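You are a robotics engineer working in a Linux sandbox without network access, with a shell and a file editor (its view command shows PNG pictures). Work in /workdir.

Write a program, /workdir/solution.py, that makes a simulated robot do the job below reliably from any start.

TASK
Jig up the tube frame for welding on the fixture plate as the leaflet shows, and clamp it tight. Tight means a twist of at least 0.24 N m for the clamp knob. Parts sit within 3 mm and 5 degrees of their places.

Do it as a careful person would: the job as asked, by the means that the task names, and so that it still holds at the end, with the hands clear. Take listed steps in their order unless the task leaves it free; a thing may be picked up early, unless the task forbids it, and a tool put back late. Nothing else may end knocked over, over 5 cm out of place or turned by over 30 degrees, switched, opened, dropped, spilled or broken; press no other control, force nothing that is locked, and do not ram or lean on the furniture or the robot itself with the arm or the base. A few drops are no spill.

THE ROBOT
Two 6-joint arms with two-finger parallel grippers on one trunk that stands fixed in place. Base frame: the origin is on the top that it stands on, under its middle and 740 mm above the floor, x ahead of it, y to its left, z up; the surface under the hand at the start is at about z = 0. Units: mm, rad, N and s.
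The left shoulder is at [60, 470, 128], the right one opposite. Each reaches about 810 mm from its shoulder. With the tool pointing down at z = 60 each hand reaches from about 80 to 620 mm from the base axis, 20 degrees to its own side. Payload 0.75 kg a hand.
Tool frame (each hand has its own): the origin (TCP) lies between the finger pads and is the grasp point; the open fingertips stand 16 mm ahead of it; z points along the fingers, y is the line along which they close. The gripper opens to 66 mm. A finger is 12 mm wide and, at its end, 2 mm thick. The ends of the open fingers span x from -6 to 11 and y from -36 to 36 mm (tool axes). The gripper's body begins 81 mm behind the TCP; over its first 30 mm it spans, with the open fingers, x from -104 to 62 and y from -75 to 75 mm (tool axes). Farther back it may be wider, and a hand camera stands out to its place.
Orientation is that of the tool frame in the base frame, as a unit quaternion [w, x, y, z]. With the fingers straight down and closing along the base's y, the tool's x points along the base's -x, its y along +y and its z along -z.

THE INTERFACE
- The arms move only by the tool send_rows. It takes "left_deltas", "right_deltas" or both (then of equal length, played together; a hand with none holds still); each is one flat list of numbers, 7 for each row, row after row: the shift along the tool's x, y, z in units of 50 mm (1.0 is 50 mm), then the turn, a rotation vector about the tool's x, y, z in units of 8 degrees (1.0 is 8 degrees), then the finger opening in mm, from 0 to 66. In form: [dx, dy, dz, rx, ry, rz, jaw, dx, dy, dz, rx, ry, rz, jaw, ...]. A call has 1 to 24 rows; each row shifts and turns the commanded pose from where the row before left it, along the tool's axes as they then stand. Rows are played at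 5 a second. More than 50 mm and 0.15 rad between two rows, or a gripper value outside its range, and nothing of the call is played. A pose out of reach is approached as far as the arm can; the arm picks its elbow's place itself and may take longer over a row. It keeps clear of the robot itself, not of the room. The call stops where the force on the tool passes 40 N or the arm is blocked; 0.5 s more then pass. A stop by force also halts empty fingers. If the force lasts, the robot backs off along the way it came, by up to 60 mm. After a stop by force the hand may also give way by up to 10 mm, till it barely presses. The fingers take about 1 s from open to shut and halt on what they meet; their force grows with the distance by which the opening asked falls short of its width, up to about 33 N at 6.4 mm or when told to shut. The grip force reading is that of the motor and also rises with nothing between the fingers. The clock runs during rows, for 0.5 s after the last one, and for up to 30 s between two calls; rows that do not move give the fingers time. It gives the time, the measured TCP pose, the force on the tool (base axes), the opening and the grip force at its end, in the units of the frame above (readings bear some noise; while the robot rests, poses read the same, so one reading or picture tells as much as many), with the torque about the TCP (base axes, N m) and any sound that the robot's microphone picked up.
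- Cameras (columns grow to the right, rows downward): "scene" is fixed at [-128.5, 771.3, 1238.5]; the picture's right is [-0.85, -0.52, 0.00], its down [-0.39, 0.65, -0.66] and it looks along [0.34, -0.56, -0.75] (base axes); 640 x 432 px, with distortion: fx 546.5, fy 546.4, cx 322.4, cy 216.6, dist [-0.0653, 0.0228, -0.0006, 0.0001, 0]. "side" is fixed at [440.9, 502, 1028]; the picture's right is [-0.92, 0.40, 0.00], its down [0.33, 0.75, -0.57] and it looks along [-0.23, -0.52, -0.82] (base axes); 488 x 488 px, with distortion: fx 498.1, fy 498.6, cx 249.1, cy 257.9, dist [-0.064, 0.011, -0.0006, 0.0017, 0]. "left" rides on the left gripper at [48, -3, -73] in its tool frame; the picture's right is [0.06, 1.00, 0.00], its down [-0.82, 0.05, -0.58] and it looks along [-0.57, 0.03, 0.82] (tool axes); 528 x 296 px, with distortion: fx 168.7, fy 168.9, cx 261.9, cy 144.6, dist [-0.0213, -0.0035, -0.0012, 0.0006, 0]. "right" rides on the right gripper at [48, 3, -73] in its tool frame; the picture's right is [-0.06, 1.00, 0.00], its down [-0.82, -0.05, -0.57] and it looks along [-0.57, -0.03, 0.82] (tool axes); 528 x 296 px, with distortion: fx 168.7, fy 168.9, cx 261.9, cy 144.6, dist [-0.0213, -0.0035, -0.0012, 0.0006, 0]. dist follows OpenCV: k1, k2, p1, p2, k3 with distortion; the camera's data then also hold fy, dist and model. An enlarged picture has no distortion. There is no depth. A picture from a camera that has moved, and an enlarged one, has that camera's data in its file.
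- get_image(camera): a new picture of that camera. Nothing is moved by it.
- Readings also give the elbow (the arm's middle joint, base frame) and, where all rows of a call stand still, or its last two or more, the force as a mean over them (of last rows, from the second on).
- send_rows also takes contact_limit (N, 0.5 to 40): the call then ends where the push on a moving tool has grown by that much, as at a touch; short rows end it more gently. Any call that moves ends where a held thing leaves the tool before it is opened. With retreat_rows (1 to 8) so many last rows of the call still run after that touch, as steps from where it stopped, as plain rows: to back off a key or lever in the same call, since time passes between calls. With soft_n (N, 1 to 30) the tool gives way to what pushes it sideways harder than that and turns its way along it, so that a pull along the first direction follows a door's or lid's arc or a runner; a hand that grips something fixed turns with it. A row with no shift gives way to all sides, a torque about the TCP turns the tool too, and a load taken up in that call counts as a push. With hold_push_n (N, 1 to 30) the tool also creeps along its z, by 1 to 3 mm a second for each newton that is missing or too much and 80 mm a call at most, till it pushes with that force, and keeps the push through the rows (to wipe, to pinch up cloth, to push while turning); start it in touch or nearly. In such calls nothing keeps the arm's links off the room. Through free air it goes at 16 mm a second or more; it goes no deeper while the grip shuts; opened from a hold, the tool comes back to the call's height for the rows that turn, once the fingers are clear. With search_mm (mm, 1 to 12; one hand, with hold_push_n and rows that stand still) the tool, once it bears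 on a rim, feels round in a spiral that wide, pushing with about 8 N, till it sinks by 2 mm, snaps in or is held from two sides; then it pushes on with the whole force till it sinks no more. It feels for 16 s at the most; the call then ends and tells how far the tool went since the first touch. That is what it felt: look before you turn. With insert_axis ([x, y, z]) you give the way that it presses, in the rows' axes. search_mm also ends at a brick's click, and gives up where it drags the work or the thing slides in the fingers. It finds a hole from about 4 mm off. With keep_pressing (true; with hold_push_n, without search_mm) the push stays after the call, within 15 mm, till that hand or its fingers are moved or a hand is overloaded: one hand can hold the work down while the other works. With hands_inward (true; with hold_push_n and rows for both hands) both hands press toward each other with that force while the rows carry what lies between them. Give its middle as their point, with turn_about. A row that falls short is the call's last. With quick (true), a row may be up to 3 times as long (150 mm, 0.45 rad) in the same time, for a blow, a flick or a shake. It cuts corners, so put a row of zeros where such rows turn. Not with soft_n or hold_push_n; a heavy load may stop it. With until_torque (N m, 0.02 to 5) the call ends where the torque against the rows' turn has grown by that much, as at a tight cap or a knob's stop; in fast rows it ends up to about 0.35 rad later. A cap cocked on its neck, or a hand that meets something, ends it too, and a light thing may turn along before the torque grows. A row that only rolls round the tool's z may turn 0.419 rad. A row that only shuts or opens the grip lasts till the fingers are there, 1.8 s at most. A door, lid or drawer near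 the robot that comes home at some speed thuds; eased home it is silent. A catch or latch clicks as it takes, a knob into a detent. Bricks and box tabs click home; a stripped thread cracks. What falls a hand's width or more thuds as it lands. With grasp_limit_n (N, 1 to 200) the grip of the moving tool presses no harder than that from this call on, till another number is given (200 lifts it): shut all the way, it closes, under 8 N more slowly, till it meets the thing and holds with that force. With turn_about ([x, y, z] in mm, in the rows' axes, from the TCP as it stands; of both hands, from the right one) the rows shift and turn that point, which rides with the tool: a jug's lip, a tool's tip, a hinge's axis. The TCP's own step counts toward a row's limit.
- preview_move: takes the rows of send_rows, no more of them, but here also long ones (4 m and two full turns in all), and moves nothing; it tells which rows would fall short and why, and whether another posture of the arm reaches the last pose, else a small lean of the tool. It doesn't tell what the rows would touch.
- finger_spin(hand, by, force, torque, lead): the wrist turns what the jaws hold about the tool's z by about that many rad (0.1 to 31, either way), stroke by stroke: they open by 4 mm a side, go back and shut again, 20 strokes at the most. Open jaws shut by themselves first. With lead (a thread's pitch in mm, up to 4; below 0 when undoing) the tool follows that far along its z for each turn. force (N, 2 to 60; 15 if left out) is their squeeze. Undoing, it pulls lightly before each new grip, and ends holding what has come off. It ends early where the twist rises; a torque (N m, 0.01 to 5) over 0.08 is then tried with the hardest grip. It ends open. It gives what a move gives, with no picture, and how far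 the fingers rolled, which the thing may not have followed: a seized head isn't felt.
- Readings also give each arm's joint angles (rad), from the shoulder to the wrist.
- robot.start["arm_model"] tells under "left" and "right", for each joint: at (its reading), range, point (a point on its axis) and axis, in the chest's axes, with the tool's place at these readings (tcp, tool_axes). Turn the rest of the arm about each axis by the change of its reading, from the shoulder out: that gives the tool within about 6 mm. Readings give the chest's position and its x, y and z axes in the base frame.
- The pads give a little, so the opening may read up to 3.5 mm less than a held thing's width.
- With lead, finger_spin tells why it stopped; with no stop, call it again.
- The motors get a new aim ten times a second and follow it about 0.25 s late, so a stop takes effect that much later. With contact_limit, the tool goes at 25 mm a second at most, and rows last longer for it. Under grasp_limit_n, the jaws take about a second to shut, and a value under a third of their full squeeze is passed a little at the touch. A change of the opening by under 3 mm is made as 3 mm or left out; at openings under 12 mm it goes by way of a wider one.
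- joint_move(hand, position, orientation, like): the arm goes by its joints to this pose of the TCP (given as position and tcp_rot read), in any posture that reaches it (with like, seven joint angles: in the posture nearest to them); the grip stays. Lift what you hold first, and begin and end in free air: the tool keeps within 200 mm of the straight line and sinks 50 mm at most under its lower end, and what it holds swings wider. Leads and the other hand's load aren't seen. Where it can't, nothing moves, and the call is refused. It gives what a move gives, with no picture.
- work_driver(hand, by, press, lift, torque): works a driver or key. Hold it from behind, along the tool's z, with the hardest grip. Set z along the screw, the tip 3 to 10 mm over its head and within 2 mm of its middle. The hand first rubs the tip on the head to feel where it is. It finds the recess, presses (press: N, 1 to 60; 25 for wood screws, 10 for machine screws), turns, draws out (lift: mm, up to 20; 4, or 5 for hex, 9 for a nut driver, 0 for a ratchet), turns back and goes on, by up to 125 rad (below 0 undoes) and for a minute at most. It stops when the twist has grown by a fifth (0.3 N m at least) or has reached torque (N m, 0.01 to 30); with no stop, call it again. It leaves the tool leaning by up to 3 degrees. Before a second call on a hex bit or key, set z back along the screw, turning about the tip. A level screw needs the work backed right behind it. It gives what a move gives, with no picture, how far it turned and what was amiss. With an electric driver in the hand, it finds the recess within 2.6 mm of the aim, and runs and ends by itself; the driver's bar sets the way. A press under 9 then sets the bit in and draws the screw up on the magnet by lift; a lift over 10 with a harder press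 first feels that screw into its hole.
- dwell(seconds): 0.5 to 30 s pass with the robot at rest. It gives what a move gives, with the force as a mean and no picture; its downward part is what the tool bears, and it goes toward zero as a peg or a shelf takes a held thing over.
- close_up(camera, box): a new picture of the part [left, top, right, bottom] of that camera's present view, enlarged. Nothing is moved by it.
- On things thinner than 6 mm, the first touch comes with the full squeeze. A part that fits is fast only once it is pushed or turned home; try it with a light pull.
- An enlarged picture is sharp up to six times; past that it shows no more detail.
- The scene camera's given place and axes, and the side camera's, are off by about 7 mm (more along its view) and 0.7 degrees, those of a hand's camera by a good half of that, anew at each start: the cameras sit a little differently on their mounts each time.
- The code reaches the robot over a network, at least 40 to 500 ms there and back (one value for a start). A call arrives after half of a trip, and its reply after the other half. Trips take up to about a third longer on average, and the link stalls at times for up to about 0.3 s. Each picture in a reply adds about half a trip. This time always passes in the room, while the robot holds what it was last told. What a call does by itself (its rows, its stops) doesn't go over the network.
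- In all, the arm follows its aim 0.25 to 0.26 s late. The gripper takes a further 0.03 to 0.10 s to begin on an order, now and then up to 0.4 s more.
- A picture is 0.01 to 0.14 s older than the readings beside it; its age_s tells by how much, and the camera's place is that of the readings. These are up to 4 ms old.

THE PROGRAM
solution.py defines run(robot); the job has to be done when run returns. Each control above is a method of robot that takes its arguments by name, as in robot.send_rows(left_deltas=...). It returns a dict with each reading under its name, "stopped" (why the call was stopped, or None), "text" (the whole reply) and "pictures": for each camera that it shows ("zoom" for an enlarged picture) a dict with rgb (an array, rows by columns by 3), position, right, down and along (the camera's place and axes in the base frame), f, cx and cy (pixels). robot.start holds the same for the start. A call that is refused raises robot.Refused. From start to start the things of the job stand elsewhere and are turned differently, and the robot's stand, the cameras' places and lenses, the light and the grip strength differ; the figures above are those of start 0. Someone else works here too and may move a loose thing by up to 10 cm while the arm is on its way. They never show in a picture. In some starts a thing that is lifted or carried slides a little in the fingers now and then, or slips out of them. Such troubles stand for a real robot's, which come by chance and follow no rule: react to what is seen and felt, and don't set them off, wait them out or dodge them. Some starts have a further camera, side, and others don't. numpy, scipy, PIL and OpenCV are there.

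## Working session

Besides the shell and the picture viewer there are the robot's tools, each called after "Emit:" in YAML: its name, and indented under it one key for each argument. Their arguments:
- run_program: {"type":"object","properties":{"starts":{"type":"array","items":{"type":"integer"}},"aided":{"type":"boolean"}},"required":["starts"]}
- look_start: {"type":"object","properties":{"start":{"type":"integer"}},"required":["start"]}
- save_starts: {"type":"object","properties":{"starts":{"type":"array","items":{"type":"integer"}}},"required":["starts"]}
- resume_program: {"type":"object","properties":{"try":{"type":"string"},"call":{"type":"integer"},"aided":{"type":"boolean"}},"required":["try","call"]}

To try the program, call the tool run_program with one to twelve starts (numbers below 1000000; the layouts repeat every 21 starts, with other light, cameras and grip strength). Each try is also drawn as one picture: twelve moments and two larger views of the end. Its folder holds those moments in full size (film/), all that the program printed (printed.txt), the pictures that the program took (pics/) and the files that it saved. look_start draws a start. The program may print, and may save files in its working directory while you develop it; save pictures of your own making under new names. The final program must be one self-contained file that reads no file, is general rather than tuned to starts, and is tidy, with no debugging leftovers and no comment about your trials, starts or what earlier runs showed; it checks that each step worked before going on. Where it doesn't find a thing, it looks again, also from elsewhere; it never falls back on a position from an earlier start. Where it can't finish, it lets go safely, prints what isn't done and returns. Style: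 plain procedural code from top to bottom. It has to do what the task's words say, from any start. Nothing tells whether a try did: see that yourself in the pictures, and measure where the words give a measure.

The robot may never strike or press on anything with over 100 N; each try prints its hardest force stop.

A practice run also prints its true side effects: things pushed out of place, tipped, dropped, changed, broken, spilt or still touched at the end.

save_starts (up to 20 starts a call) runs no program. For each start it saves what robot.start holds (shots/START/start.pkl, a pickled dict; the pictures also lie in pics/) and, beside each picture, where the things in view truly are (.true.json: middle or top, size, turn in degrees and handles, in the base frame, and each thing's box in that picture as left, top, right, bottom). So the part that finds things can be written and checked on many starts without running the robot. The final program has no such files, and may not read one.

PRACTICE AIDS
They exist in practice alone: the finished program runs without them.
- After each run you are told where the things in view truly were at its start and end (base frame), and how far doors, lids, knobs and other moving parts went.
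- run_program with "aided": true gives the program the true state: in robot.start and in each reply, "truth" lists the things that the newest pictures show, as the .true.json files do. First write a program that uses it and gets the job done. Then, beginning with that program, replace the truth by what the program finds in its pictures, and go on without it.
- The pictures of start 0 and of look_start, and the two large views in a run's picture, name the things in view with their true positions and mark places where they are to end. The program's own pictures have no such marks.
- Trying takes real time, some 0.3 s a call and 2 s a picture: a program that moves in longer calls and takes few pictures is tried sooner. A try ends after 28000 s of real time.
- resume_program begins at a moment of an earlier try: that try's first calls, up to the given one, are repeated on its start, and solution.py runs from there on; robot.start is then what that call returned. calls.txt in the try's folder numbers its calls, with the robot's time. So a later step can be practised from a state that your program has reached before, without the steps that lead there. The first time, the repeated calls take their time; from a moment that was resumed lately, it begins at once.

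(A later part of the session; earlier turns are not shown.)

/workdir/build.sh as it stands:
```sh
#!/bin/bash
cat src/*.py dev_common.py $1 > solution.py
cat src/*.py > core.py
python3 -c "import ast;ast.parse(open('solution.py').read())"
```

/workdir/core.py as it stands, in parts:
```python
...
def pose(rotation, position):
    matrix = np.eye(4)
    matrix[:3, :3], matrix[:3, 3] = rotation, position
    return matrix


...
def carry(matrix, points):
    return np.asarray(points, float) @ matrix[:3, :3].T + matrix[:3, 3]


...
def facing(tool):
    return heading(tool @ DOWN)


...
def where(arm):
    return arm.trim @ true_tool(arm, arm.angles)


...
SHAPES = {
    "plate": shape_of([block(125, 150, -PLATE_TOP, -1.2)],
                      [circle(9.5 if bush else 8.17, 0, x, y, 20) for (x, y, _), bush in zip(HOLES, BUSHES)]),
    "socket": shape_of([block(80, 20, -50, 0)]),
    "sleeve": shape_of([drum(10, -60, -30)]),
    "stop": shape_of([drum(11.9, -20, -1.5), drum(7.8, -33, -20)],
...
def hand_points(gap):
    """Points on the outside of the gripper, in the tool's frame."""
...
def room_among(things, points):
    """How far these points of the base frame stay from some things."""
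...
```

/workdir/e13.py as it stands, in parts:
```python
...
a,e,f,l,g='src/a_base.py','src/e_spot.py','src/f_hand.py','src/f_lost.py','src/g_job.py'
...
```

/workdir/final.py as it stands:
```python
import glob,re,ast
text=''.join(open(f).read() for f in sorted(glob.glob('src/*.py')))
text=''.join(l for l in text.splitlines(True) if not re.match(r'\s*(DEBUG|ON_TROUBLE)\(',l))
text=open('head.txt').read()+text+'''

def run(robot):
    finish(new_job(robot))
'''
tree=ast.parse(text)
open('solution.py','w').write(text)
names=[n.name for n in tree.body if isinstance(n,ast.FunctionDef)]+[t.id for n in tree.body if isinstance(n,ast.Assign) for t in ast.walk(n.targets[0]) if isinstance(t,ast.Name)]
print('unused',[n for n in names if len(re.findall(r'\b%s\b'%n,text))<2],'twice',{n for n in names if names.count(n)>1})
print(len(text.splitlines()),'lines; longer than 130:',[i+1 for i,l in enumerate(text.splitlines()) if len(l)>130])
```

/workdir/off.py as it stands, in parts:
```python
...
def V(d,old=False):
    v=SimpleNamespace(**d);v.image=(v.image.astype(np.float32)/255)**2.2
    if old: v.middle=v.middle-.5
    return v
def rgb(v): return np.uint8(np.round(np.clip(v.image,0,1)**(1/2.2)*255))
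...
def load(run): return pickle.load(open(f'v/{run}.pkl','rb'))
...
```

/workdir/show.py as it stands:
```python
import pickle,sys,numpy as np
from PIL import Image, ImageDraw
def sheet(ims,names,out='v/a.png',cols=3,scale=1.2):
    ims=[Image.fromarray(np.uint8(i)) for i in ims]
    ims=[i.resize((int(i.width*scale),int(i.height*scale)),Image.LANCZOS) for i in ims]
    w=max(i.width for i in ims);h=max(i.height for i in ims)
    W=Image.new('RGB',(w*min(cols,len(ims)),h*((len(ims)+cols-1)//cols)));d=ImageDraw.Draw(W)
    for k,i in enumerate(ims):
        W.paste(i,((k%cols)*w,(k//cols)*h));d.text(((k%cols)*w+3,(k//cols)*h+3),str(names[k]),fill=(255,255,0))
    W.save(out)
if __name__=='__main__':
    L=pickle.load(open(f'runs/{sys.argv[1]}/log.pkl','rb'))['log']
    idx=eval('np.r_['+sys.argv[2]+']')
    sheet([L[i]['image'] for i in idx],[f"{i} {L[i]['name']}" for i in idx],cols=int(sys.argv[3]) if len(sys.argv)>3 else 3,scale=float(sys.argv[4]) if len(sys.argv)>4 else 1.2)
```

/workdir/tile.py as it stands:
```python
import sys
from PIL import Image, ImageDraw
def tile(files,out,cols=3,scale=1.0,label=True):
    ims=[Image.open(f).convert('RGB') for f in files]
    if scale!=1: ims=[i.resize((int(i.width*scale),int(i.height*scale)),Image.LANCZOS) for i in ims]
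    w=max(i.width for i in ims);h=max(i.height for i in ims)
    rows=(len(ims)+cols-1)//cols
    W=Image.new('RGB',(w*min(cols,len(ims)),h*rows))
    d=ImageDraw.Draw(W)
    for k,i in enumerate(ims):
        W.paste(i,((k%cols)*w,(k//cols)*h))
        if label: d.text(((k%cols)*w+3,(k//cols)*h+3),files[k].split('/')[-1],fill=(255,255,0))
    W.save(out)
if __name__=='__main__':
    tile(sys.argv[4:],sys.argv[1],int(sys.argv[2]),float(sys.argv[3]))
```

Emit:
save_starts:
  starts: [1060,1061,1062,1063,1064,1065,1066,1067,1068,1069,1070,1071,1072,1073,1074,1075,1076,1077,1078,1079]

```text
shots/1060: start.pkl, pics/000_scene.true.json, pics/000_right.true.json, pics/000_left.true.json, pics/000_side.true.json
shots/1061: start.pkl, pics/000_scene.true.json, pics/000_right.true.json, pics/000_left.true.json, pics/000_side.true.json
shots/1062: start.pkl, pics/000_scene.true.json, pics/000_right.true.json, pics/000_left.true.json, pics/000_side.true.json
shots/1063: start.pkl, pics/000_scene.true.json, pics/000_right.true.json, pics/000_left.true.json, pics/000_side.true.json
shots/1064: start.pkl, pics/000_scene.true.json, pics/000_right.true.json, pics/000_left.true.json, pics/000_side.true.json
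shots/1065: start.pkl, pics/000_scene.true.json, pics/000_right.true.json, pics/000_left.true.json, pics/000_side.true.json
shots/1066: start.pkl, pics/000_scene.true.json, pics/000_right.true.json, pics/000_left.true.json, pics/000_side.true.json
shots/1067: start.pkl, pics/000_scene.true.json, pics/000_right.true.json, pics/000_left.true.json, pics/000_side.true.json
shots/1068: start.pkl, pics/000_scene.true.json, pics/000_right.true.json, pics/000_left.true.json, pics/000_side.true.json
shots/1069: start.pkl, pics/000_scene.true.json, pics/000_right.true.json, pics/000_left.true.json, pics/000_side.true.json
shots/1070: start.pkl, pics/000_scene.true.json, pics/000_right.true.json, pics/000_left.true.json, pics/000_side.true.json
shots/1071: start.pkl, pics/000_scene.true.json, pics/000_right.true.json, pics/000_left.true.json, pics/000_side.true.json
shots/1072: start.pkl, pics/000_scene.true.json, pics/000_right.true.json, pics/000_left.true.json, pics/000_side.true.json
shots/1073: start.pkl, pics/000_scene.true.json, pics/000_right.true.json, pics/000_left.true.json, pics/000_side.true.json
shots/1074: start.pkl, pics/000_scene.true.json, pics/000_right.true.json, pics/000_left.true.json, pics/000_side.true.json
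shots/1075: start.pkl, pics/000_scene.true.json, pics/000_right.true.json, pics/000_left.true.json, pics/000_side.true.json
shots/1076: start.pkl, pics/000_scene.true.json, pics/000_right.true.json, pics/000_left.true.json, pics/000_side.true.json
shots/1077: start.pkl, pics/000_scene.true.json, pics/000_right.true.json, pics/000_left.true.json, pics/000_side.true.json
shots/1078: start.pkl, pics/000_scene.true.json, pics/000_right.true.json, pics/000_left.true.json, pics/000_side.true.json
shots/1079: start.pkl, pics/000_scene.true.json, pics/000_right.true.json, pics/000_left.true.json, pics/000_side.true.json
```

```bash
cd /workdir && cat > an81.py <<'EOF'
from off import *
import glob
rows=[]
for s in list(range(1000,1080))+[60]:
    S=pickle.load(open('shots/%d/start.pkl'%s,'rb'));r=[s]
    for n in('right','left'):
        im=S['pictures'][n]['rgb'];lin=(im/255.)**2.2;l=np.log(lin+.002)
        fin=np.r_[l[262:290,10:60].reshape(-1,3),l[262:290,470:520].reshape(-1,3)];f=np.median(fin,0)
        up=im[:110,60:470].reshape(-1,3);lu=l[:110,60:470].reshape(-1,3)
        y=lu[:,0]-lu[:,2];w=lu[(y>np.percentile(y,55))&(y<np.percentile(y,90))];w=np.median(w,0)
        g=cv2.cvtColor(im,cv2.COLOR_RGB2GRAY).astype(np.float32)
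        noise=np.median(np.abs(cv2.Laplacian(g,-1))[:110]);e=np.abs(cv2.Sobel(g,-1,1,0));sharp=np.percentile(e,99.7)/np.percentile(np.abs(cv2.Sobel(cv2.GaussianBlur(g,(0,0),2),-1,1,0)),99.7)
        r+=[w[0]-w[1],w[1]-w[2],w[1],(im.max(2)>248).mean(),noise,sharp]
    rows.append(r)
A=np.array(rows);names='warm yellow level clip noise sharp'.split()
print('60',A[-1,1:])
for k in range(1,13):
    o=np.argsort(A[:,k]);print(['R','L'][k>6],names[(k-1)%6],'med %.2f'%np.median(A[:,k]),'low',[(int(A[i,0]),round(float(A[i,k]),2)) for i in o[:4]],'high',[(int(A[i,0]),round(float(A[i,k]),2)) for i in o[::-1][:4]])
np.save('v/cams.npy',A)
EOF
python3 an81.py
```

```text
60 [ 0.64  0.81 -1.94  0.    3.    2.06  0.01  0.41 -0.99  0.08  3.    2.28]
R warm med 0.60 low [(1031, 0.22), (1008, 0.39), (1061, 0.39), (1019, 0.41)] high [(1077, 0.8), (1071, 0.8), (1006, 0.76), (1021, 0.75)]
R yellow med 0.83 low [(1061, 0.54), (1052, 0.56), (1031, 0.62), (1028, 0.63)] high [(1056, 0.99), (1001, 0.99), (1032, 0.98), (1009, 0.98)]
R level med -2.02 low [(1077, -2.72), (1023, -2.61), (1049, -2.53), (1015, -2.53)] high [(1067, -1.46), (1020, -1.47), (1046, -1.52), (1073, -1.59)]
R clip med 0.00 low [(1000, 0.0), (1007, 0.0), (1019, 0.0), (1028, 0.0)] high [(1078, 0.11), (1013, 0.07), (1038, 0.07), (1060, 0.07)]
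R noise med 3.00 low [(1001, 2.0), (1007, 2.0), (1006, 2.0), (1012, 2.0)] high [(1062, 6.0), (1044, 6.0), (1073, 5.0), (1067, 5.0)]
R sharp med 2.29 low [(1014, 1.75), (1054, 1.77), (1053, 1.8), (1017, 1.81)] high [(1077, 2.96), (1040, 2.92), (1062, 2.85), (1010, 2.78)]
L warm med 0.45 low [(60, 0.01), (1052, 0.01), (1048, 0.29), (1011, 0.3)] high [(1051, 0.69), (1069, 0.6), (1009, 0.57), (1015, 0.56)]
L yellow med 0.82 low [(60, 0.41), (1052, 0.46), (1017, 0.52), (1011, 0.55)] high [(1032, 1.0), (1009, 1.0), (1063, 0.97), (1021, 0.96)]
L level med -1.28 low [(1064, -1.8), (1011, -1.72), (1055, -1.7), (1058, -1.7)] high [(1013, -0.9), (1047, -0.91), (1010, -0.91), (1070, -0.91)]
L clip med 0.00 low [(1001, 0.0), (1002, 0.0), (1012, 0.0), (1011, 0.0)] high [(1013, 0.14), (1052, 0.13), (1048, 0.11), (1070, 0.11)]
L noise med 4.00 low [(1038, 2.0), (1003, 3.0), (1007, 3.0), (1002, 3.0)] high [(1071, 6.0), (1029, 6.0), (1039, 6.0), (1006, 6.0)]
L sharp med 2.19 low [(1059, 1.74), (1005, 1.74), (1053, 1.78), (1034, 1.81)] high [(1068, 2.78), (1013, 2.67), (1039, 2.63), (1029, 2.6)]
```

```bash
cd /workdir && f=""; for s in 1031 1061 1077 1071 1067 1078 1013 1014 1062; do f="$f shots/$s/pics/000_right.png"; done; for s in 1052 1051 1013; do f="$f shots/$s/pics/000_left.png"; done; python3 tile.py v/a.png 4 0.6 $f
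```

```text
(no output)
```

View /workdir/v/a.png

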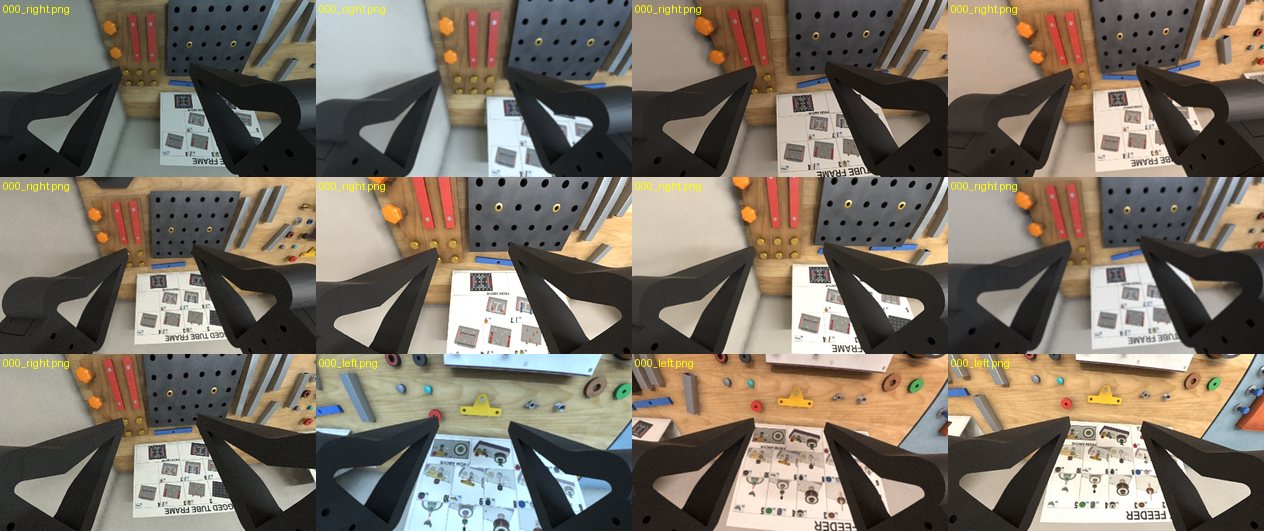

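```bash
cd /workdir && grep -n "vantage" dev_common.py exp6.py; cat exp6.py; ./build.sh exp6.py && rm -rf src_059 && cp -r src src_059
```

```text
def experiment(robot):
    sc=view_of(robot.start['pictures']['scene']);u=project(sc,[(640,-170,0)])[0]
    keep('leaflet',view_of(robot.close_up(camera='scene',box=[int(u[0]-60),int(u[1]-30),int(u[0]+60),int(u[1]+51)])['pictures']['zoom']))
    finish(new_job(robot))
```

Emit:
run_program:
  starts: [60,1031,1061,1077,1078,1013,1014,1062,1052,1051]
  aided: false

```text
start 60: the program ran to its end; ended at 1214 s after 702 calls; force stops 0; side effects: none; picture: runs/064_start60/film.png
truly, at the start (base frame, mm): round stop middle [419.0, -427.0, 23.0], turned -92.0 degrees; round stop middle [417.0, -484.0, 23.0], turned -92.0 degrees; round stop middle [415.0, -541.0, 23.0], turned -92.0 degrees; round stop middle [474.0, -429.0, 23.0], turned -92.0 degrees; round stop middle [472.0, -486.0, 23.0], turned -92.0 degrees; round stop middle [470.0, -543.0, 23.0], turned -92.0 degrees; fence bar middle [299.0, -423.0, 20.0], turned -92.0 degrees; fence bar middle [297.0, -480.0, 20.0], turned -92.0 degrees; long tube middle [250.0, -1.0, 13.0], turned 1.0 degrees; long tube middle [313.0, 48.0, 13.0], turned 2.0 degrees; short tube middle [155.0, 109.0, 13.0], turned 6.0 degrees; short tube middle [401.0, 135.0, 13.0], turned -1.0 degrees; short tube middle [210.0, 200.0, 13.0], turned 12.0 degrees; clamp strap middle [454.0, -37.0, 5.0], turned -89.0 degrees; clamp strap middle [480.0, -251.0, 5.0], turned -98.0 degrees; clamp knob middle [250.0, -541.0, 41.0], turned -92.0 degrees
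truly, at the end (base frame, mm): round stop middle [400.0, -125.0, 35.0], turned -92.0 degrees; round stop middle [250.0, -175.0, 35.0], turned -92.0 degrees; round stop middle [400.0, -275.0, 35.0], turned -93.0 degrees; round stop middle [200.0, -125.0, 35.0], turned -92.0 degrees; round stop middle [350.0, -225.0, 35.0], turned -93.0 degrees; round stop middle [200.0, -275.0, 35.0], turned -93.0 degrees; fence bar middle [300.0, -75.0, 32.0], turned -90.0 degrees; fence bar middle [300.0, -325.0, 32.0], turned -90.0 degrees; long tube middle [376.0, -200.0, 45.0], turned 90.0 degrees; long tube middle [225.0, -199.0, 45.0], turned 90.0 degrees; short tube middle [300.0, -301.0, 45.0], turned 0.0 degrees; short tube middle [301.0, -199.0, 45.0], turned 0.0 degrees; short tube middle [301.0, -99.0, 45.0], turned 0.0 degrees; clamp strap middle [300.0, -125.0, 62.0], turned 0.0 degrees; clamp strap middle [299.0, -275.0, 62.0], turned -180.0 degrees; clamp knob middle [300.0, -125.0, 60.0], turned -92.0 degrees
Mishap: the short tube slipped out of the fingers.
The frame is jigged up and clamped.

start 1031: the program ran to its end; ended at 1121 s after 677 calls; force stops 0; side effects: none; picture: runs/064_start1031/film.png
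truly, at the start (base frame, mm): round stop middle [404.0, -407.0, 23.0], turned -90.0 degrees; round stop middle [404.0, -464.0, 23.0], turned -90.0 degrees; round stop middle [403.0, -521.0, 23.0], turned -90.0 degrees; round stop middle [459.0, -408.0, 23.0], turned -90.0 degrees; round stop middle [459.0, -465.0, 23.0], turned -90.0 degrees; round stop middle [458.0, -522.0, 23.0], turned -90.0 degrees; fence bar middle [284.0, -406.0, 20.0], turned -90.0 degrees; fence bar middle [284.0, -463.0, 20.0], turned -90.0 degrees; long tube middle [187.0, -33.0, 13.0], turned -2.0 degrees; long tube middle [279.0, 38.0, 13.0], turned -13.0 degrees; short tube middle [232.0, 116.0, 13.0], turned 4.0 degrees; short tube middle [420.0, 146.0, 13.0], turned -1.0 degrees; short tube middle [227.0, 184.0, 13.0], turned 2.0 degrees; clamp strap middle [462.0, -31.0, 5.0], turned -83.0 degrees; clamp strap middle [482.0, -252.0, 5.0], turned -96.0 degrees; clamp knob middle [238.0, -526.0, 41.0], turned -90.0 degrees
truly, at the end (base frame, mm): round stop middle [400.0, -125.0, 35.0], turned -91.0 degrees; round stop middle [250.0, -175.0, 35.0], turned -91.0 degrees; round stop middle [400.0, -275.0, 35.0], turned -91.0 degrees; round stop middle [200.0, -125.0, 35.0], turned -91.0 degrees; round stop middle [350.0, -225.0, 35.0], turned -94.0 degrees; round stop middle [200.0, -275.0, 35.0], turned -91.0 degrees; fence bar middle [300.0, -75.0, 32.0], turned -90.0 degrees; fence bar middle [300.0, -325.0, 32.0], turned -90.0 degrees; long tube middle [376.0, -201.0, 45.0], turned -90.0 degrees; long tube middle [224.0, -200.0, 45.0], turned -90.0 degrees; short tube middle [300.0, -301.0, 45.0], turned 0.0 degrees; short tube middle [302.0, -99.0, 45.0], turned 0.0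 degrees; short tube middle [299.0, -199.0, 45.0], turned 0.0 degrees; clamp strap middle [300.0, -124.0, 62.0], turned -180.0 degrees; clamp strap middle [300.0, -275.0, 62.0], turned -180.0 degrees; clamp knob middle [300.0, -275.0, 60.0], turned -117.0 degrees
16 found
The frame is jigged up and clamped.

start 1061: the program ran to its end; ended at 1510 s after 913 calls; force stops 1, the hardest at 46 N; side effects: none; picture: runs/064_start1061/film.png
truly, at the start (base frame, mm): round stop middle [421.0, -405.0, 23.0], turned -90.0 degrees; round stop middle [421.0, -462.0, 23.0], turned -90.0 degrees; round stop middle [421.0, -519.0, 23.0], turned -90.0 degrees; round stop middle [476.0, -405.0, 23.0], turned -90.0 degrees; round stop middle [476.0, -462.0, 23.0], turned -90.0 degrees; round stop middle [476.0, -519.0, 23.0], turned -90.0 degrees; fence bar middle [301.0, -405.0, 20.0], turned -90.0 degrees; fence bar middle [301.0, -462.0, 20.0], turned -90.0 degrees; long tube middle [283.0, 4.0, 13.0], turned 2.0 degrees; long tube middle [299.0, 56.0, 13.0], turned 3.0 degrees; short tube middle [153.0, 113.0, 13.0], turned -1.0 degrees; short tube middle [323.0, 117.0, 13.0], turned 0.0 degrees; short tube middle [252.0, 207.0, 13.0], turned -1.0 degrees; clamp strap middle [472.0, -31.0, 5.0], turned -84.0 degrees; clamp strap middle [475.0, -230.0, 5.0], turned -90.0 degrees; clamp knob middle [256.0, -525.0, 41.0], turned -90.0 degrees
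truly, at the end (base frame, mm): round stop middle [400.0, -125.0, 35.0], turned -91.0 degrees; round stop middle [250.0, -175.0, 35.0], turned -90.0 degrees; round stop middle [400.0, -275.0, 35.0], turned 11.0 degrees; round stop middle [200.0, -125.0, 35.0], turned -95.0 degrees; round stop middle [350.0, -225.0, 35.0], turned -92.0 degrees; round stop middle [200.0, -275.0, 35.0], turned -90.0 degrees; fence bar middle [300.0, -75.0, 32.0], turned -90.0 degrees; fence bar middle [300.0, -325.0, 32.0], turned -90.0 degrees; long tube middle [376.0, -199.0, 45.0], turned 90.0 degrees; long tube middle [225.0, -199.0, 45.0], turned 90.0 degrees; short tube middle [300.0, -199.0, 45.0], turned 0.0 degrees; short tube middle [302.0, -301.0, 45.0], turned 0.0 degrees; short tube middle [301.0, -99.0, 45.0], turned 0.0 degrees; clamp strap middle [300.0, -124.0, 62.0], turned -1.0 degrees; clamp strap middle [300.0, -276.0, 62.0], turned 180.0 degrees; clamp knob middle [300.0, -275.0, 60.0], turned -105.0 degrees
Mishap: the stop slipped out of the fingers.
Mishap: the stop slipped out of the fingers.
Mishap: the short tube slipped out of the fingers.
Mishap: the knob does not sit.
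Mishap: a strap has shifted.
Mishap: stopped in row 7 (right hand): the force on the tool passed its limit at 46 N (the readings are from after the stop); the commanded pose is now the measured one.
The frame is jigged up and clamped.

start 1077: the program ran to its end; ended at 1175 s after 752 calls; force stops 0; side effects: none; picture: runs/064_start1077/film.png
truly, at the start (base frame, mm): round stop middle [424.0, -433.0, 23.0], turned -90.0 degrees; round stop middle [424.0, -490.0, 23.0], turned -90.0 degrees; round stop middle [424.0, -547.0, 23.0], turned -90.0 degrees; round stop middle [479.0, -433.0, 23.0], turned -90.0 degrees; round stop middle [479.0, -490.0, 23.0], turned -90.0 degrees; round stop middle [479.0, -547.0, 23.0], turned -90.0 degrees; fence bar middle [304.0, -434.0, 20.0], turned -90.0 degrees; fence bar middle [304.0, -491.0, 20.0], turned -90.0 degrees; long tube middle [309.0, 0.0, 13.0], turned -4.0 degrees; long tube middle [309.0, 54.0, 13.0], turned 0.0 degrees; short tube middle [228.0, 104.0, 13.0], turned -4.0 degrees; short tube middle [421.0, 134.0, 13.0], turned -2.0 degrees; short tube middle [160.0, 172.0, 13.0], turned 1.0 degrees; clamp strap middle [452.0, -44.0, 5.0], turned -89.0 degrees; clamp strap middle [471.0, -238.0, 5.0], turned -79.0 degrees; clamp knob middle [259.0, -554.0, 41.0], turned -90.0 degrees
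truly, at the end (base frame, mm): round stop middle [400.0, -125.0, 35.0], turned -89.0 degrees; round stop middle [200.0, -275.0, 35.0], turned -119.0 degrees; round stop middle [350.0, -225.0, 35.0], turned -89.0 degrees; round stop middle [200.0, -125.0, 35.0], turned -88.0 degrees; round stop middle [250.0, -175.0, 35.0], turned -88.0 degrees; round stop middle [400.0, -275.0, 35.0], turned -89.0 degrees; fence bar middle [300.0, -75.0, 32.0], turned -90.0 degrees; fence bar middle [300.0, -325.0, 32.0], turned -90.0 degrees; long tube middle [376.0, -199.0, 45.0], turned -90.0 degrees; long tube middle [224.0, -199.0, 45.0], turned -90.0 degrees; short tube middle [301.0, -301.0, 45.0], turned 0.0 degrees; short tube middle [300.0, -200.0, 45.0], turned -1.0 degrees; short tube middle [302.0, -99.0, 45.0], turned 0.0 degrees; clamp strap middle [300.0, -125.0, 62.0], turned -180.0 degrees; clamp strap middle [301.0, -275.0, 62.0], turned 180.0 degrees; clamp knob middle [300.0, -125.0, 60.0], turned -87.0 degrees
16 found
Mishap: the fence slipped out of the fingers.
Mishap: something is in the way of the fingers.
The frame is jigged up and clamped.

start 1078: the program ran to its end; ended at 1057 s after 660 calls; force stops 0; side effects: none; picture: runs/064_start1078/film.png
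truly, at the start (base frame, mm): round stop middle [395.0, -400.0, 23.0], turned -89.0 degrees; round stop middle [396.0, -457.0, 23.0], turned -89.0 degrees; round stop middle [398.0, -514.0, 23.0], turned -89.0 degrees; round stop middle [450.0, -399.0, 23.0], turned -89.0 degrees; round stop middle [451.0, -456.0, 23.0], turned -89.0 degrees; round stop middle [453.0, -513.0, 23.0], turned -89.0 degrees; fence bar middle [275.0, -402.0, 20.0], turned -89.0 degrees; fence bar middle [276.0, -459.0, 20.0], turned -89.0 degrees; long tube middle [246.0, -14.0, 13.0], turned 1.0 degrees; long tube middle [282.0, 35.0, 13.0], turned -2.0 degrees; short tube middle [255.0, 98.0, 13.0], turned -10.0 degrees; short tube middle [472.0, 121.0, 13.0], turned -15.0 degrees; short tube middle [181.0, 193.0, 13.0], turned 4.0 degrees; clamp strap middle [486.0, -27.0, 5.0], turned -86.0 degrees; clamp strap middle [481.0, -245.0, 5.0], turned -98.0 degrees; clamp knob middle [233.0, -523.0, 41.0], turned -89.0 degrees
truly, at the end (base frame, mm): round stop middle [400.0, -125.0, 35.0], turned -88.0 degrees; round stop middle [250.0, -175.0, 35.0], turned -88.0 degrees; round stop middle [400.0, -275.0, 35.0], turned -88.0 degrees; round stop middle [200.0, -125.0, 35.0], turned -89.0 degrees; round stop middle [350.0, -225.0, 35.0], turned -89.0 degrees; round stop middle [200.0, -275.0, 35.0], turned -88.0 degrees; fence bar middle [300.0, -75.0, 32.0], turned -90.0 degrees; fence bar middle [300.0, -325.0, 32.0], turned -90.0 degrees; long tube middle [375.0, -200.0, 45.0], turned 90.0 degrees; long tube middle [225.0, -200.0, 45.0], turned -89.0 degrees; short tube middle [301.0, -301.0, 45.0], turned 0.0 degrees; short tube middle [300.0, -199.0, 45.0], turned 0.0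 degrees; short tube middle [300.0, -100.0, 45.0], turned 0.0 degrees; clamp strap middle [300.0, -125.0, 62.0], turned 0.0 degrees; clamp strap middle [300.0, -275.0, 62.0], turned 180.0 degrees; clamp knob middle [300.0, -275.0, 60.0], turned -121.0 degrees
The frame is jigged up and clamped.

start 1013: the program ran to its end; ended at 1262 s after 792 calls; force stops 0; side effects: none; picture: runs/064_start1013/film.png
truly, at the start (base frame, mm): round stop middle [409.0, -419.0, 23.0], turned -88.0 degrees; round stop middle [411.0, -476.0, 23.0], turned -88.0 degrees; round stop middle [413.0, -533.0, 23.0], turned -88.0 degrees; round stop middle [464.0, -417.0, 23.0], turned -88.0 degrees; round stop middle [466.0, -474.0, 23.0], turned -88.0 degrees; round stop middle [468.0, -531.0, 23.0], turned -88.0 degrees; fence bar middle [289.0, -423.0, 20.0], turned -88.0 degrees; fence bar middle [291.0, -480.0, 20.0], turned -88.0 degrees; long tube middle [288.0, -15.0, 13.0], turned 2.0 degrees; long tube middle [278.0, 48.0, 13.0], turned 7.0 degrees; short tube middle [192.0, 114.0, 13.0], turned -5.0 degrees; short tube middle [505.0, 81.0, 13.0], turned 3.0 degrees; short tube middle [346.0, 169.0, 13.0], turned 6.0 degrees; clamp strap middle [438.0, -48.0, 5.0], turned -88.0 degrees; clamp strap middle [473.0, -240.0, 5.0], turned -100.0 degrees; clamp knob middle [248.0, -545.0, 41.0], turned -88.0 degrees
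truly, at the end (base frame, mm): round stop middle [400.0, -125.0, 35.0], turned -89.0 degrees; round stop middle [250.0, -175.0, 35.0], turned -81.0 degrees; round stop middle [400.0, -275.0, 35.0], turned -90.0 degrees; round stop middle [200.0, -125.0, 35.0], turned -88.0 degrees; round stop middle [350.0, -225.0, 35.0], turned -89.0 degrees; round stop middle [200.0, -275.0, 35.0], turned -89.0 degrees; fence bar middle [300.0, -75.0, 32.0], turned -90.0 degrees; fence bar middle [300.0, -325.0, 32.0], turned -90.0 degrees; long tube middle [376.0, -199.0, 45.0], turned 90.0 degrees; long tube middle [225.0, -199.0, 45.0], turned -89.0 degrees; short tube middle [302.0, -199.0, 45.0], turned 0.0 degrees; short tube middle [302.0, -301.0, 45.0], turned 0.0 degrees; short tube middle [301.0, -101.0, 45.0], turned 0.0 degrees; clamp strap middle [300.0, -275.0, 62.0], turned 0.0 degrees; clamp strap middle [300.0, -125.0, 62.0], turned 180.0 degrees; clamp knob middle [300.0, -275.0, 60.0], turned -108.0 degrees
Mishap: the stop does not sit.
Mishap: the long tube has been moved.
Mishap: the long tube has been moved.
The frame is jigged up and clamped.

start 1014: the program ran to its end; ended at 1896 s after 972 calls; force stops 0; side effects: none; picture: runs/064_start1014/film.png
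truly, at the start (base frame, mm): round stop middle [424.0, -433.0, 23.0], turned -90.0 degrees; round stop middle [424.0, -490.0, 23.0], turned -90.0 degrees; round stop middle [424.0, -547.0, 23.0], turned -90.0 degrees; round stop middle [479.0, -433.0, 23.0], turned -90.0 degrees; round stop middle [479.0, -490.0, 23.0], turned -90.0 degrees; round stop middle [479.0, -547.0, 23.0], turned -90.0 degrees; fence bar middle [304.0, -434.0, 20.0], turned -90.0 degrees; fence bar middle [304.0, -491.0, 20.0], turned -90.0 degrees; long tube middle [309.0, 0.0, 13.0], turned -4.0 degrees; long tube middle [309.0, 54.0, 13.0], turned 0.0 degrees; short tube middle [228.0, 104.0, 13.0], turned -4.0 degrees; short tube middle [421.0, 135.0, 13.0], turned -2.0 degrees; short tube middle [160.0, 172.0, 13.0], turned 1.0 degrees; clamp strap middle [452.0, -44.0, 5.0], turned -89.0 degrees; clamp strap middle [471.0, -238.0, 5.0], turned -79.0 degrees; clamp knob middle [259.0, -554.0, 41.0], turned -90.0 degrees
truly, at the end (base frame, mm): round stop middle [400.0, -125.0, 35.0], turned -89.0 degrees; round stop middle [200.0, -275.0, 35.0], turned -122.0 degrees; round stop middle [350.0, -225.0, 35.0], turned 156.0 degrees; round stop middle [200.0, -125.0, 35.0], turned -90.0 degrees; round stop middle [250.0, -175.0, 35.0], turned -89.0 degrees; round stop middle [400.0, -275.0, 35.0], turned -89.0 degrees; fence bar middle [300.0, -75.0, 32.0], turned -90.0 degrees; fence bar middle [300.0, -325.0, 32.0], turned -90.0 degrees; long tube middle [376.0, -199.0, 45.0], turned -90.0 degrees; long tube middle [225.0, -200.0, 45.0], turned -90.0 degrees; short tube middle [300.0, -200.0, 45.0], turned 0.0 degrees; short tube middle [301.0, -301.0, 45.0], turned 0.0 degrees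; short tube middle [301.0, -99.0, 45.0], turned 0.0 degrees; clamp strap middle [300.0, -125.0, 62.0], turned 0.0 degrees; clamp strap middle [300.0, -275.0, 62.0], turned -180.0 degrees; clamp knob middle [300.0, -125.0, 60.0], turned -77.0 degrees
Mishap: the stop slipped out of the fingers.
Mishap: the stop is not where it was.
Mishap: the short tube does not sit.
Mishap: the short tube slipped out of the fingers.
Mishap: the short tube slipped out of the fingers.
The frame is jigged up and clamped.

start 1062: the program ran to its end; ended at 1271 s after 821 calls; force stops 0; side effects: none; picture: runs/064_start1062/film.png
truly, at the start (base frame, mm): round stop middle [388.0, -394.0, 23.0], turned -88.0 degrees; round stop middle [390.0, -451.0, 23.0], turned -88.0 degrees; round stop middle [391.0, -508.0, 23.0], turned -88.0 degrees; round stop middle [443.0, -392.0, 23.0], turned -88.0 degrees; round stop middle [445.0, -449.0, 23.0], turned -88.0 degrees; round stop middle [446.0, -506.0, 23.0], turned -88.0 degrees; fence bar middle [268.0, -397.0, 20.0], turned -88.0 degrees; fence bar middle [270.0, -454.0, 20.0], turned -88.0 degrees; long tube middle [286.0, -9.0, 13.0], turned 5.0 degrees; long tube middle [297.0, 55.0, 13.0], turned -2.0 degrees; short tube middle [250.0, 104.0, 13.0], turned 4.0 degrees; short tube middle [416.0, 137.0, 13.0], turned -12.0 degrees; short tube middle [317.0, 215.0, 13.0], turned 6.0 degrees; clamp strap middle [474.0, -43.0, 5.0], turned -84.0 degrees; clamp strap middle [466.0, -254.0, 5.0], turned -88.0 degrees; clamp knob middle [227.0, -518.0, 41.0], turned -88.0 degrees
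truly, at the end (base frame, mm): round stop middle [400.0, -125.0, 35.0], turned -88.0 degrees; round stop middle [250.0, -175.0, 35.0], turned -89.0 degrees; round stop middle [400.0, -275.0, 35.0], turned -74.0 degrees; round stop middle [200.0, -125.0, 35.0], turned -86.0 degrees; round stop middle [350.0, -225.0, 35.0], turned -88.0 degrees; round stop middle [200.0, -275.0, 35.0], turned -89.0 degrees; fence bar middle [300.0, -75.0, 32.0], turned -90.0 degrees; fence bar middle [300.0, -325.0, 32.0], turned -90.0 degrees; long tube middle [376.0, -199.0, 45.0], turned 90.0 degrees; long tube middle [225.0, -200.0, 45.0], turned -89.0 degrees; short tube middle [301.0, -301.0, 45.0], turned 0.0 degrees; short tube middle [302.0, -199.0, 45.0], turned 0.0 degrees; short tube middle [302.0, -99.0, 45.0], turned 0.0 degrees; clamp strap middle [300.0, -125.0, 62.0], turned 0.0 degrees; clamp strap middle [300.0, -274.0, 62.0], turned 180.0 degrees; clamp knob middle [300.0, -275.0, 60.0], turned -117.0 degrees
Mishap: the stop slipped out of the fingers.
Mishap: the fence slipped out of the fingers.
Mishap: the long tube slipped out of the fingers.
Mishap: the long tube slipped out of the fingers.
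Mishap: the short tube slipped out of the fingers.
The frame is jigged up and clamped.

start 1052: the program ran to its end; ended at 1049 s after 703 calls; force stops 0; side effects: none; picture: runs/064_start1052/film.png
truly, at the start (base frame, mm): round stop middle [404.0, -407.0, 23.0], turned -90.0 degrees; round stop middle [404.0, -464.0, 23.0], turned -90.0 degrees; round stop middle [403.0, -521.0, 23.0], turned -90.0 degrees; round stop middle [459.0, -408.0, 23.0], turned -90.0 degrees; round stop middle [459.0, -465.0, 23.0], turned -90.0 degrees; round stop middle [458.0, -522.0, 23.0], turned -90.0 degrees; fence bar middle [284.0, -406.0, 20.0], turned -90.0 degrees; fence bar middle [284.0, -463.0, 20.0], turned -90.0 degrees; long tube middle [187.0, -33.0, 13.0], turned -2.0 degrees; long tube middle [279.0, 38.0, 13.0], turned -13.0 degrees; short tube middle [232.0, 116.0, 13.0], turned 4.0 degrees; short tube middle [420.0, 146.0, 13.0], turned -1.0 degrees; short tube middle [227.0, 184.0, 13.0], turned 2.0 degrees; clamp strap middle [462.0, -31.0, 5.0], turned -83.0 degrees; clamp strap middle [482.0, -252.0, 5.0], turned -96.0 degrees; clamp knob middle [238.0, -526.0, 41.0], turned -90.0 degrees
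truly, at the end (base frame, mm): round stop middle [400.0, -125.0, 35.0], turned -91.0 degrees; round stop middle [250.0, -175.0, 35.0], turned -91.0 degrees; round stop middle [400.0, -275.0, 35.0], turned -91.0 degrees; round stop middle [200.0, -125.0, 35.0], turned -91.0 degrees; round stop middle [350.0, -225.0, 35.0], turned -91.0 degrees; round stop middle [200.0, -275.0, 35.0], turned -122.0 degrees; fence bar middle [300.0, -75.0, 32.0], turned -90.0 degrees; fence bar middle [300.0, -325.0, 32.0], turned -90.0 degrees; long tube middle [376.0, -201.0, 45.0], turned -90.0 degrees; long tube middle [225.0, -200.0, 45.0], turned -90.0 degrees; short tube middle [301.0, -300.0, 45.0], turned 0.0 degrees; short tube middle [301.0, -99.0, 45.0], turned 0.0 degrees; short tube middle [301.0, -199.0, 45.0], turned 0.0 degrees; clamp strap middle [301.0, -125.0, 62.0], turned -180.0 degrees; clamp strap middle [301.0, -275.0, 62.0], turned -180.0 degrees; clamp knob middle [300.0, -275.0, 60.0], turned -111.0 degrees
Mishap: something is in the way of the fingers.
The frame is jigged up and clamped.

start 1051: the program ran to its end; ended at 1210 s after 766 calls; force stops 0; side effects: none; picture: runs/064_start1051/film.png
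truly, at the start (base frame, mm): round stop middle [407.0, -391.0, 23.0], turned -82.0 degrees; round stop middle [415.0, -448.0, 23.0], turned -82.0 degrees; round stop middle [422.0, -504.0, 23.0], turned -82.0 degrees; round stop middle [461.0, -384.0, 23.0], turned -82.0 degrees; round stop middle [469.0, -440.0, 23.0], turned -82.0 degrees; round stop middle [477.0, -497.0, 23.0], turned -82.0 degrees; fence bar middle [288.0, -408.0, 20.0], turned -82.0 degrees; fence bar middle [296.0, -464.0, 20.0], turned -82.0 degrees; long tube middle [303.0, 2.0, 13.0], turned 0.0 degrees; long tube middle [290.0, 56.0, 13.0], turned -3.0 degrees; short tube middle [150.0, 113.0, 13.0], turned 2.0 degrees; short tube middle [432.0, 149.0, 13.0], turned -21.0 degrees; short tube middle [234.0, 188.0, 13.0], turned -12.0 degrees; clamp strap middle [465.0, -32.0, 5.0], turned -83.0 degrees; clamp strap middle [490.0, -219.0, 5.0], turned -86.0 degrees; clamp knob middle [260.0, -533.0, 41.0], turned -82.0 degrees
truly, at the end (base frame, mm): round stop middle [200.0, -125.0, 35.0], turned -81.0 degrees; round stop middle [250.0, -175.0, 35.0], turned -81.0 degrees; round stop middle [400.0, -275.0, 35.0], turned -80.0 degrees; round stop middle [400.0, -125.0, 35.0], turned -81.0 degrees; round stop middle [350.0, -225.0, 35.0], turned -168.0 degrees; round stop middle [200.0, -275.0, 35.0], turned -111.0 degrees; fence bar middle [300.0, -75.0, 32.0], turned -90.0 degrees; fence bar middle [300.0, -325.0, 32.0], turned -90.0 degrees; long tube middle [376.0, -199.0, 45.0], turned 90.0 degrees; long tube middle [225.0, -201.0, 45.0], turned -89.0 degrees; short tube middle [302.0, -99.0, 45.0], turned 0.0 degrees; short tube middle [301.0, -301.0, 45.0], turned 0.0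 degrees; short tube middle [301.0, -199.0, 45.0], turned 0.0 degrees; clamp strap middle [301.0, -275.0, 62.0], turned 0.0 degrees; clamp strap middle [300.0, -125.0, 62.0], turned 180.0 degrees; clamp knob middle [300.0, -275.0, 60.0], turned -107.0 degrees
16 found
Mishap: the stop cannot be measured in the fingers.
Mishap: the fence slipped out of the fingers.
Mishap: the long tube slipped out of the fingers.
The frame is jigged up and clamped.
```

```bash
cd /workdir; for s in 60 1031 1061 1077 1078 1013 1014 1062 1052 1051; do echo -n "$s: "; awk '/twist knob/{t=$5; n=1} /anchor from/{if(n){printf "%s ", t}; n=0}' runs/064_start$s/notes.txt; echo; done; awk '/STATE 15/{p=1} p' runs/064_start1061/notes.txt | grep -v "anchor\|twist\|preview\|trim" | cut -c1-170 | head -90
```

```text
60: 0.45 0.54 
1031: 0.43 0.46 
1061: 0.50 0.60 
1077: 0.53 0.44 
1078: 0.42 0.50 
1013: 0.42 0.42 
1014: 0.44 0.47 
1062: 0.43 0.47 
1052: 0.45 0.43 
1051: 0.44 0.57 
401 STATE 15 call 620
402 examine knob sh0.55 n71 #178
406 grasp knob [-0.3 -0.8 0.4 0.3 -0.2 -0.4] 34.8 pitch 35 yaw -91
406 grip knob sh0.46 n50 #179 [0.4 1.0 0.2 -0.0 -0.0 0.0]
409 bring knob [-0.5 0.3 -1.6 -0.5 0.3 -1.6] 2.1
409 slid? knob 0.66 0.67 0.68
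409 grip knob sh0.66 n117 #181 [0.0 -0.3 0.1 0.1 0.1 -0.2]
409 strap knob sh0.99 n228 #181 [1.1 -0.3 -0.1 -0.0 0.0 -0.0]
410 bring knob [0.1 0.5 -3.4 0.1 0.5 -3.4] -0.7
411 bring knob [-0.1 0.3 -0.8 -0.1 0.3 -0.8] 0.8
412 bring knob [0.1 1.3 0.8 0.1 1.3 0.8] 3.6
413 bring knob [0.5 0.7 0.7 0.5 0.7 0.7] 3.7
414 bring knob [-0.6 -0.1 0.2 -0.6 -0.1 0.2] 2.6
415 bring knob [-0.4 0.0 4.3 -0.4 0.0 4.3] 8.5
415 seated knob [-0.7 -0.2 1.8 0.2 -0.2 0.0]
419 measure knob sh0.43 n55 #183 [0.0 -1.9 0.4 0.7 -0.4 0.4] [0.3 73.2 68.4]
419 FAIL knob the knob does not sit call 646
419 STATE 53 call 646
423 pin knob sh0.60 n279 #188 [299.2 -131.4 94.4] [0.4 3.2 56.9] 6.3
424 measure strap sh0.81 n151 #190 [-2.2 -0.2 0.9 -0.0 -0.4 -0.2] [-2.2 -75.2 35.9]
425 measure strap sh0.86 n114 #192 [-3.2 1.8 0.6 -0.0 -1.1 0.1] [-3.2 76.8 35.6]
427 examine knob sh0.46 n52 #194
431 grasp knob [1.1 -0.9 -1.0 0.2 -0.1 0.4] 34.0 pitch 44 yaw 121
431 grip knob sh0.40 n38 #195 [-0.7 -0.5 -0.1 0.0 0.0 -0.0]
434 bring knob [-0.6 1.5 0.1 -0.6 1.5 0.1] 3.9
435 bring knob [-2.3 4.9 -0.0 -2.3 4.9 -0.0] 6.3
438 FAIL knob a strap has shifted call 680
438 STATE 54 call 680
443 pin strap sh0.92 n663 #200 [299.3 -129.1 61.9] [-0.3 0.4 -57.0] -0.5
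444 measure strap sh0.93 n173 #202 [-1.2 1.0 0.5 0.1 -0.1 0.1] [-1.2 76.0 35.5]
445 measure strap sh0.94 n189 #204 [-1.6 -0.2 1.5 -0.0 0.3 -0.2] [-1.6 -75.2 36.5]
446 measure short tube sh0.86 n84 #206 [-1.5 -0.9 -0.1 -0.0 -0.4 0.3] [1.5 100.9 24.9]
447 measure short tube sh1.00 n98 #208 [-1.1 0.7 0.1 -0.2 0.1 -0.1] [-1.1 0.7 25.1]
448 measure short tube sh0.71 n70 #210 [2.3 -1.0 -0.0 0.1 -0.6 0.1] [2.3 -101.0 25.0]
452 pin knob sh0.76 n453 #214 [258.7 14.3 19.0] [53.7 14.2 12.9] 45.6
453 examine knob sh0.83 n169 #216
455 TROUBLE right stopped in row 7 (right hand): the force on the tool passed its limit at 46 N (the reading [264.7 9.6 55.1] 56.0 rows 7 [-1.6 -1.0 1.6] [-4.8 -1.5 -1.5]
455 FAIL knob stopped in row 7 (right hand): the force on the tool passed its limit at 46 N (t call 725
455 STATE 55 call 725
460 pin knob sh0.73 n435 #221 [258.7 14.4 18.5] [-39.0 39.5 13.1] -7.8
461 examine knob sh0.83 n135 #223
466 grasp knob [-1.1 -0.7 -0.9 -0.1 0.0 -0.1] 33.8 pitch 44 yaw 95
466 grip knob sh0.37 n34 #224 [-0.1 -0.5 0.1 -0.0 0.0 0.0]
469 bring knob [0.7 -0.2 -2.8 0.7 -0.2 -2.8] 3.8
469 slid? knob 0.82 0.82 0.66
469 grip knob sh0.82 n75 #226 [0.2 -0.5 0.4 -0.0 0.0 0.0]
469 strap knob sh0.94 n65 #226 [1.9 2.5 -0.0 -0.0 0.0 -1.4]
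470 bring knob [-0.3 -3.0 -1.6 -0.3 -3.0 -1.6] 3.0
471 bring knob [-0.9 -1.5 -5.3 -0.9 -1.5 -5.3] -5.7
472 bring knob [0.2 -1.0 -0.5 0.2 -1.0 -0.5] 1.2
473 bring knob [0.1 0.7 0.3 0.1 0.7 0.3] 3.0
474 bring knob [1.1 1.4 -0.9 1.1 1.4 -0.9] -1.1
475 bring knob [0.3 0.1 0.1 0.3 0.1 0.1] 3.0
476 bring knob [-0.7 0.4 -0.3 -0.7 0.4 -0.3] 3.3
477 bring knob [-0.1 0.1 2.7 -0.1 0.1 2.7] 7.7
477 seated knob [-0.0 -0.5 0.2 0.5 0.1 -0.2]
481 measure knob sh0.61 n70 #228 [0.0 -0.1 0.5 -0.0 -0.0 -0.2] [-0.0 74.9 68.5]
482 measure strap sh0.91 n110 #230 [-0.3 0.7 -0.2 0.0 -0.5 -1.1] [-0.3 75.7 34.8]
483 measure strap sh1.00 n186 #232 [-0.1 -0.2 -0.3 -0.1 0.0 -0.2] [-0.1 -75.2 34.7]
484 measure short tube sh0.88 n79 #234 [-1.7 -1.0 -0.0 -0.1 -0.1 0.2] [1.7 101.0 25.0]
485 measure short tube sh1.00 n98 #236 [-1.3 0.7 0.1 -0.1 -0.0 -0.0] [-1.3 0.7 25.1]
486 measure short tube sh0.57 n56 #238 [0.1 -0.8 -0.0 0.0 -0.1 -0.0] [0.1 -100.8 25.0]
492 measure knob sh0.79 n92 #239 [0.4 0.1 0.1 0.1 -0.1 -0.1] [0.4 74.9 68.1]
497 measure knob sh0.73 n83 #240 [-0.0 -0.2 -0.9 -0.0 -0.1 32.7] [0.4 74.7 67.2]
502 measure knob sh0.71 n82 #241 [-0.1 0.1 -0.9 0.1 -0.0 16.2] [0.3 74.9 66.3]
507 measure knob sh0.72 n86 #242 [0.2 0.1 -1.1 0.1 0.0 0.3] [0.5 74.9 65.2]
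512 measure knob sh0.74 n87 #243 [0.0 -0.1 -0.9 0.0 -0.2 43.0] [0.5 74.8 64.3]
517 measure knob sh0.73 n83 #244 [-0.1 0.1 -1.1 0.0 -0.2 27.9] [0.4 74.9 63.2]
527 STATE 16 call 831
528 examine knob sh0.59 n75 #246
532 grasp knob [1.1 0.5 -0.9 -0.2 0.1 -0.1] 34.8 pitch 35 yaw -90
532 grip knob sh0.50 n55 #247 [0.3 0.7 0.2 -0.0 0.0 0.0]
535 bring knob [0.4 1.6 -0.2 0.4 1.6 -0.2] 2.4
535 slid? knob 0.72 0.73 0.68
535 grip knob sh0.72 n129 #249 [-0.2 0.2 0.0 0.1 0.2 -0.1]
535 strap knob sh0.90 n206 #249 [-0.3 0.4 -0.1 -0.0 -0.0 0.1]
536 bring knob [1.0 -0.4 0.0 1.0 -0.4 0.0] 1.2
537 bring knob [0.1 -0.2 -0.9 0.1 -0.2 -0.9] 3.1
538 bring knob [-0.4 0.1 0.6 -0.4 0.1 0.6] 3.3
539 bring knob [-0.6 -0.1 0.3 -0.6 -0.1 0.3] 2.8
540 bring knob [-0.6 -1.4 -0.5 -0.6 -1.4 -0.5] 3.5
541 bring knob [-1.0 -1.2 2.6 -1.0 -1.2 2.6] 10.3
541 seated knob [-1.1 -1.1 0.1 -0.1 -0.0 0.2]
545 measure knob sh0.71 n91 #251 [0.1 -0.2 -0.2 0.3 0.1 -5.0] [0.2 -75.2 67.8]
550 measure knob sh0.78 n90 #252 [-0.0 -0.1 -0.1 0.2 -0.0 -0.3] [0.2 -75.3 67.9]
555 measure knob sh0.79 n95 #253 [-0.3 -0.2 -0.9 0.1 -0.1 45.1] [-0.1 -75.5 67.0]
560 measure knob sh0.78 n91 #254 [0.1 0.1 -1.2 0.1 -0.0 27.5] [-0.0 -75.3 65.8]
565 measure knob sh0.76 n87 #255 [0.0 -0.1 -0.9 0.2 -0.2 11.5] [-0.0 -75.4 64.9]
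570 measure knob sh0.79 n92 #256 [-0.2 0.1 -1.3 0.1 -0.1 54.0] [-0.2 -75.3 63.6]
575 measure knob sh0.78 n92 #257 [0.1 0.1 -1.1 0.1 -0.2 38.7] [-0.1 -75.2 62.5]
```

```bash
cd /workdir && cat > an82.py <<'EOF'
from off import *
D=pickle.load(open('runs/064_start1061/log.pkl','rb'));print(D.keys())
job,n=pickle.load(open('runs/064_start1061/state_55.pkl','rb'))
for t in job.loose+job.placed+[job.plate]: t.solids=SHAPES[t.kind].solids
T=job.trying if job.trying is not None else job.failed[-1];print(T,facing(T),job.plate.pose[:3,3])
W=where(job.right);print(W,job.right.angles)
P=carry(W,hand_points(56))
for t in job.placed+job.loose+job.fixed:
    r=room_among([t],P)
    if r<40: print(getattr(t,'kind','rack'),t.pose[:3,3],round(r,1))
print(P[:,2].min(), P[np.argsort(P[:,2])[:3]]);cam=(W@job.right.mount)[:3,3];print('cam',cam)
L=[V(d) for d in D['log']]
sheet([rgb(L[k]) for k in (215,217,218)],['']*3,cols=3,scale=.8)
EOF
python3 an82.py
```

```text
dict_keys(['log', 'extra', 'calls', 'more'])
[[ -0.07   1.    -0.05 259.49]
 [  0.82   0.09   0.57   4.66]
 [  0.57  -0.    -0.82  25.42]
 [  0.     0.     0.     1.  ]] -84.79204617576632 [ 298.08 -205.32   32.  ]
[[ -0.05   1.    -0.03 264.73]
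 [  0.79   0.06   0.61   9.64]
 [  0.61   0.    -0.79  55.07]
 [  0.     0.     0.     1.  ]] [1.04 0.39 1.78 0.78 0.49 2.01]
stop [ 248.09 -180.     52.  ] 36.5
fence [299.6  -80.05  45.  ] 32.3
long tube [ 222.64 -204.54   57.  ] 16.4
short tube [ 300.69 -104.42   57.  ] 12.7
strap [ 297.71 -129.3    67.  ] 0.4
knob [259.2    7.83  21.85] 11.5
plate [ 298.08 -205.32   32.  ] 36.6
41.06493712019886 [[234.34  15.96  41.06]
 [236.33  16.08  41.07]
 [292.23  19.42  41.22]]
cam [267.82   2.57 141.2 ]
```

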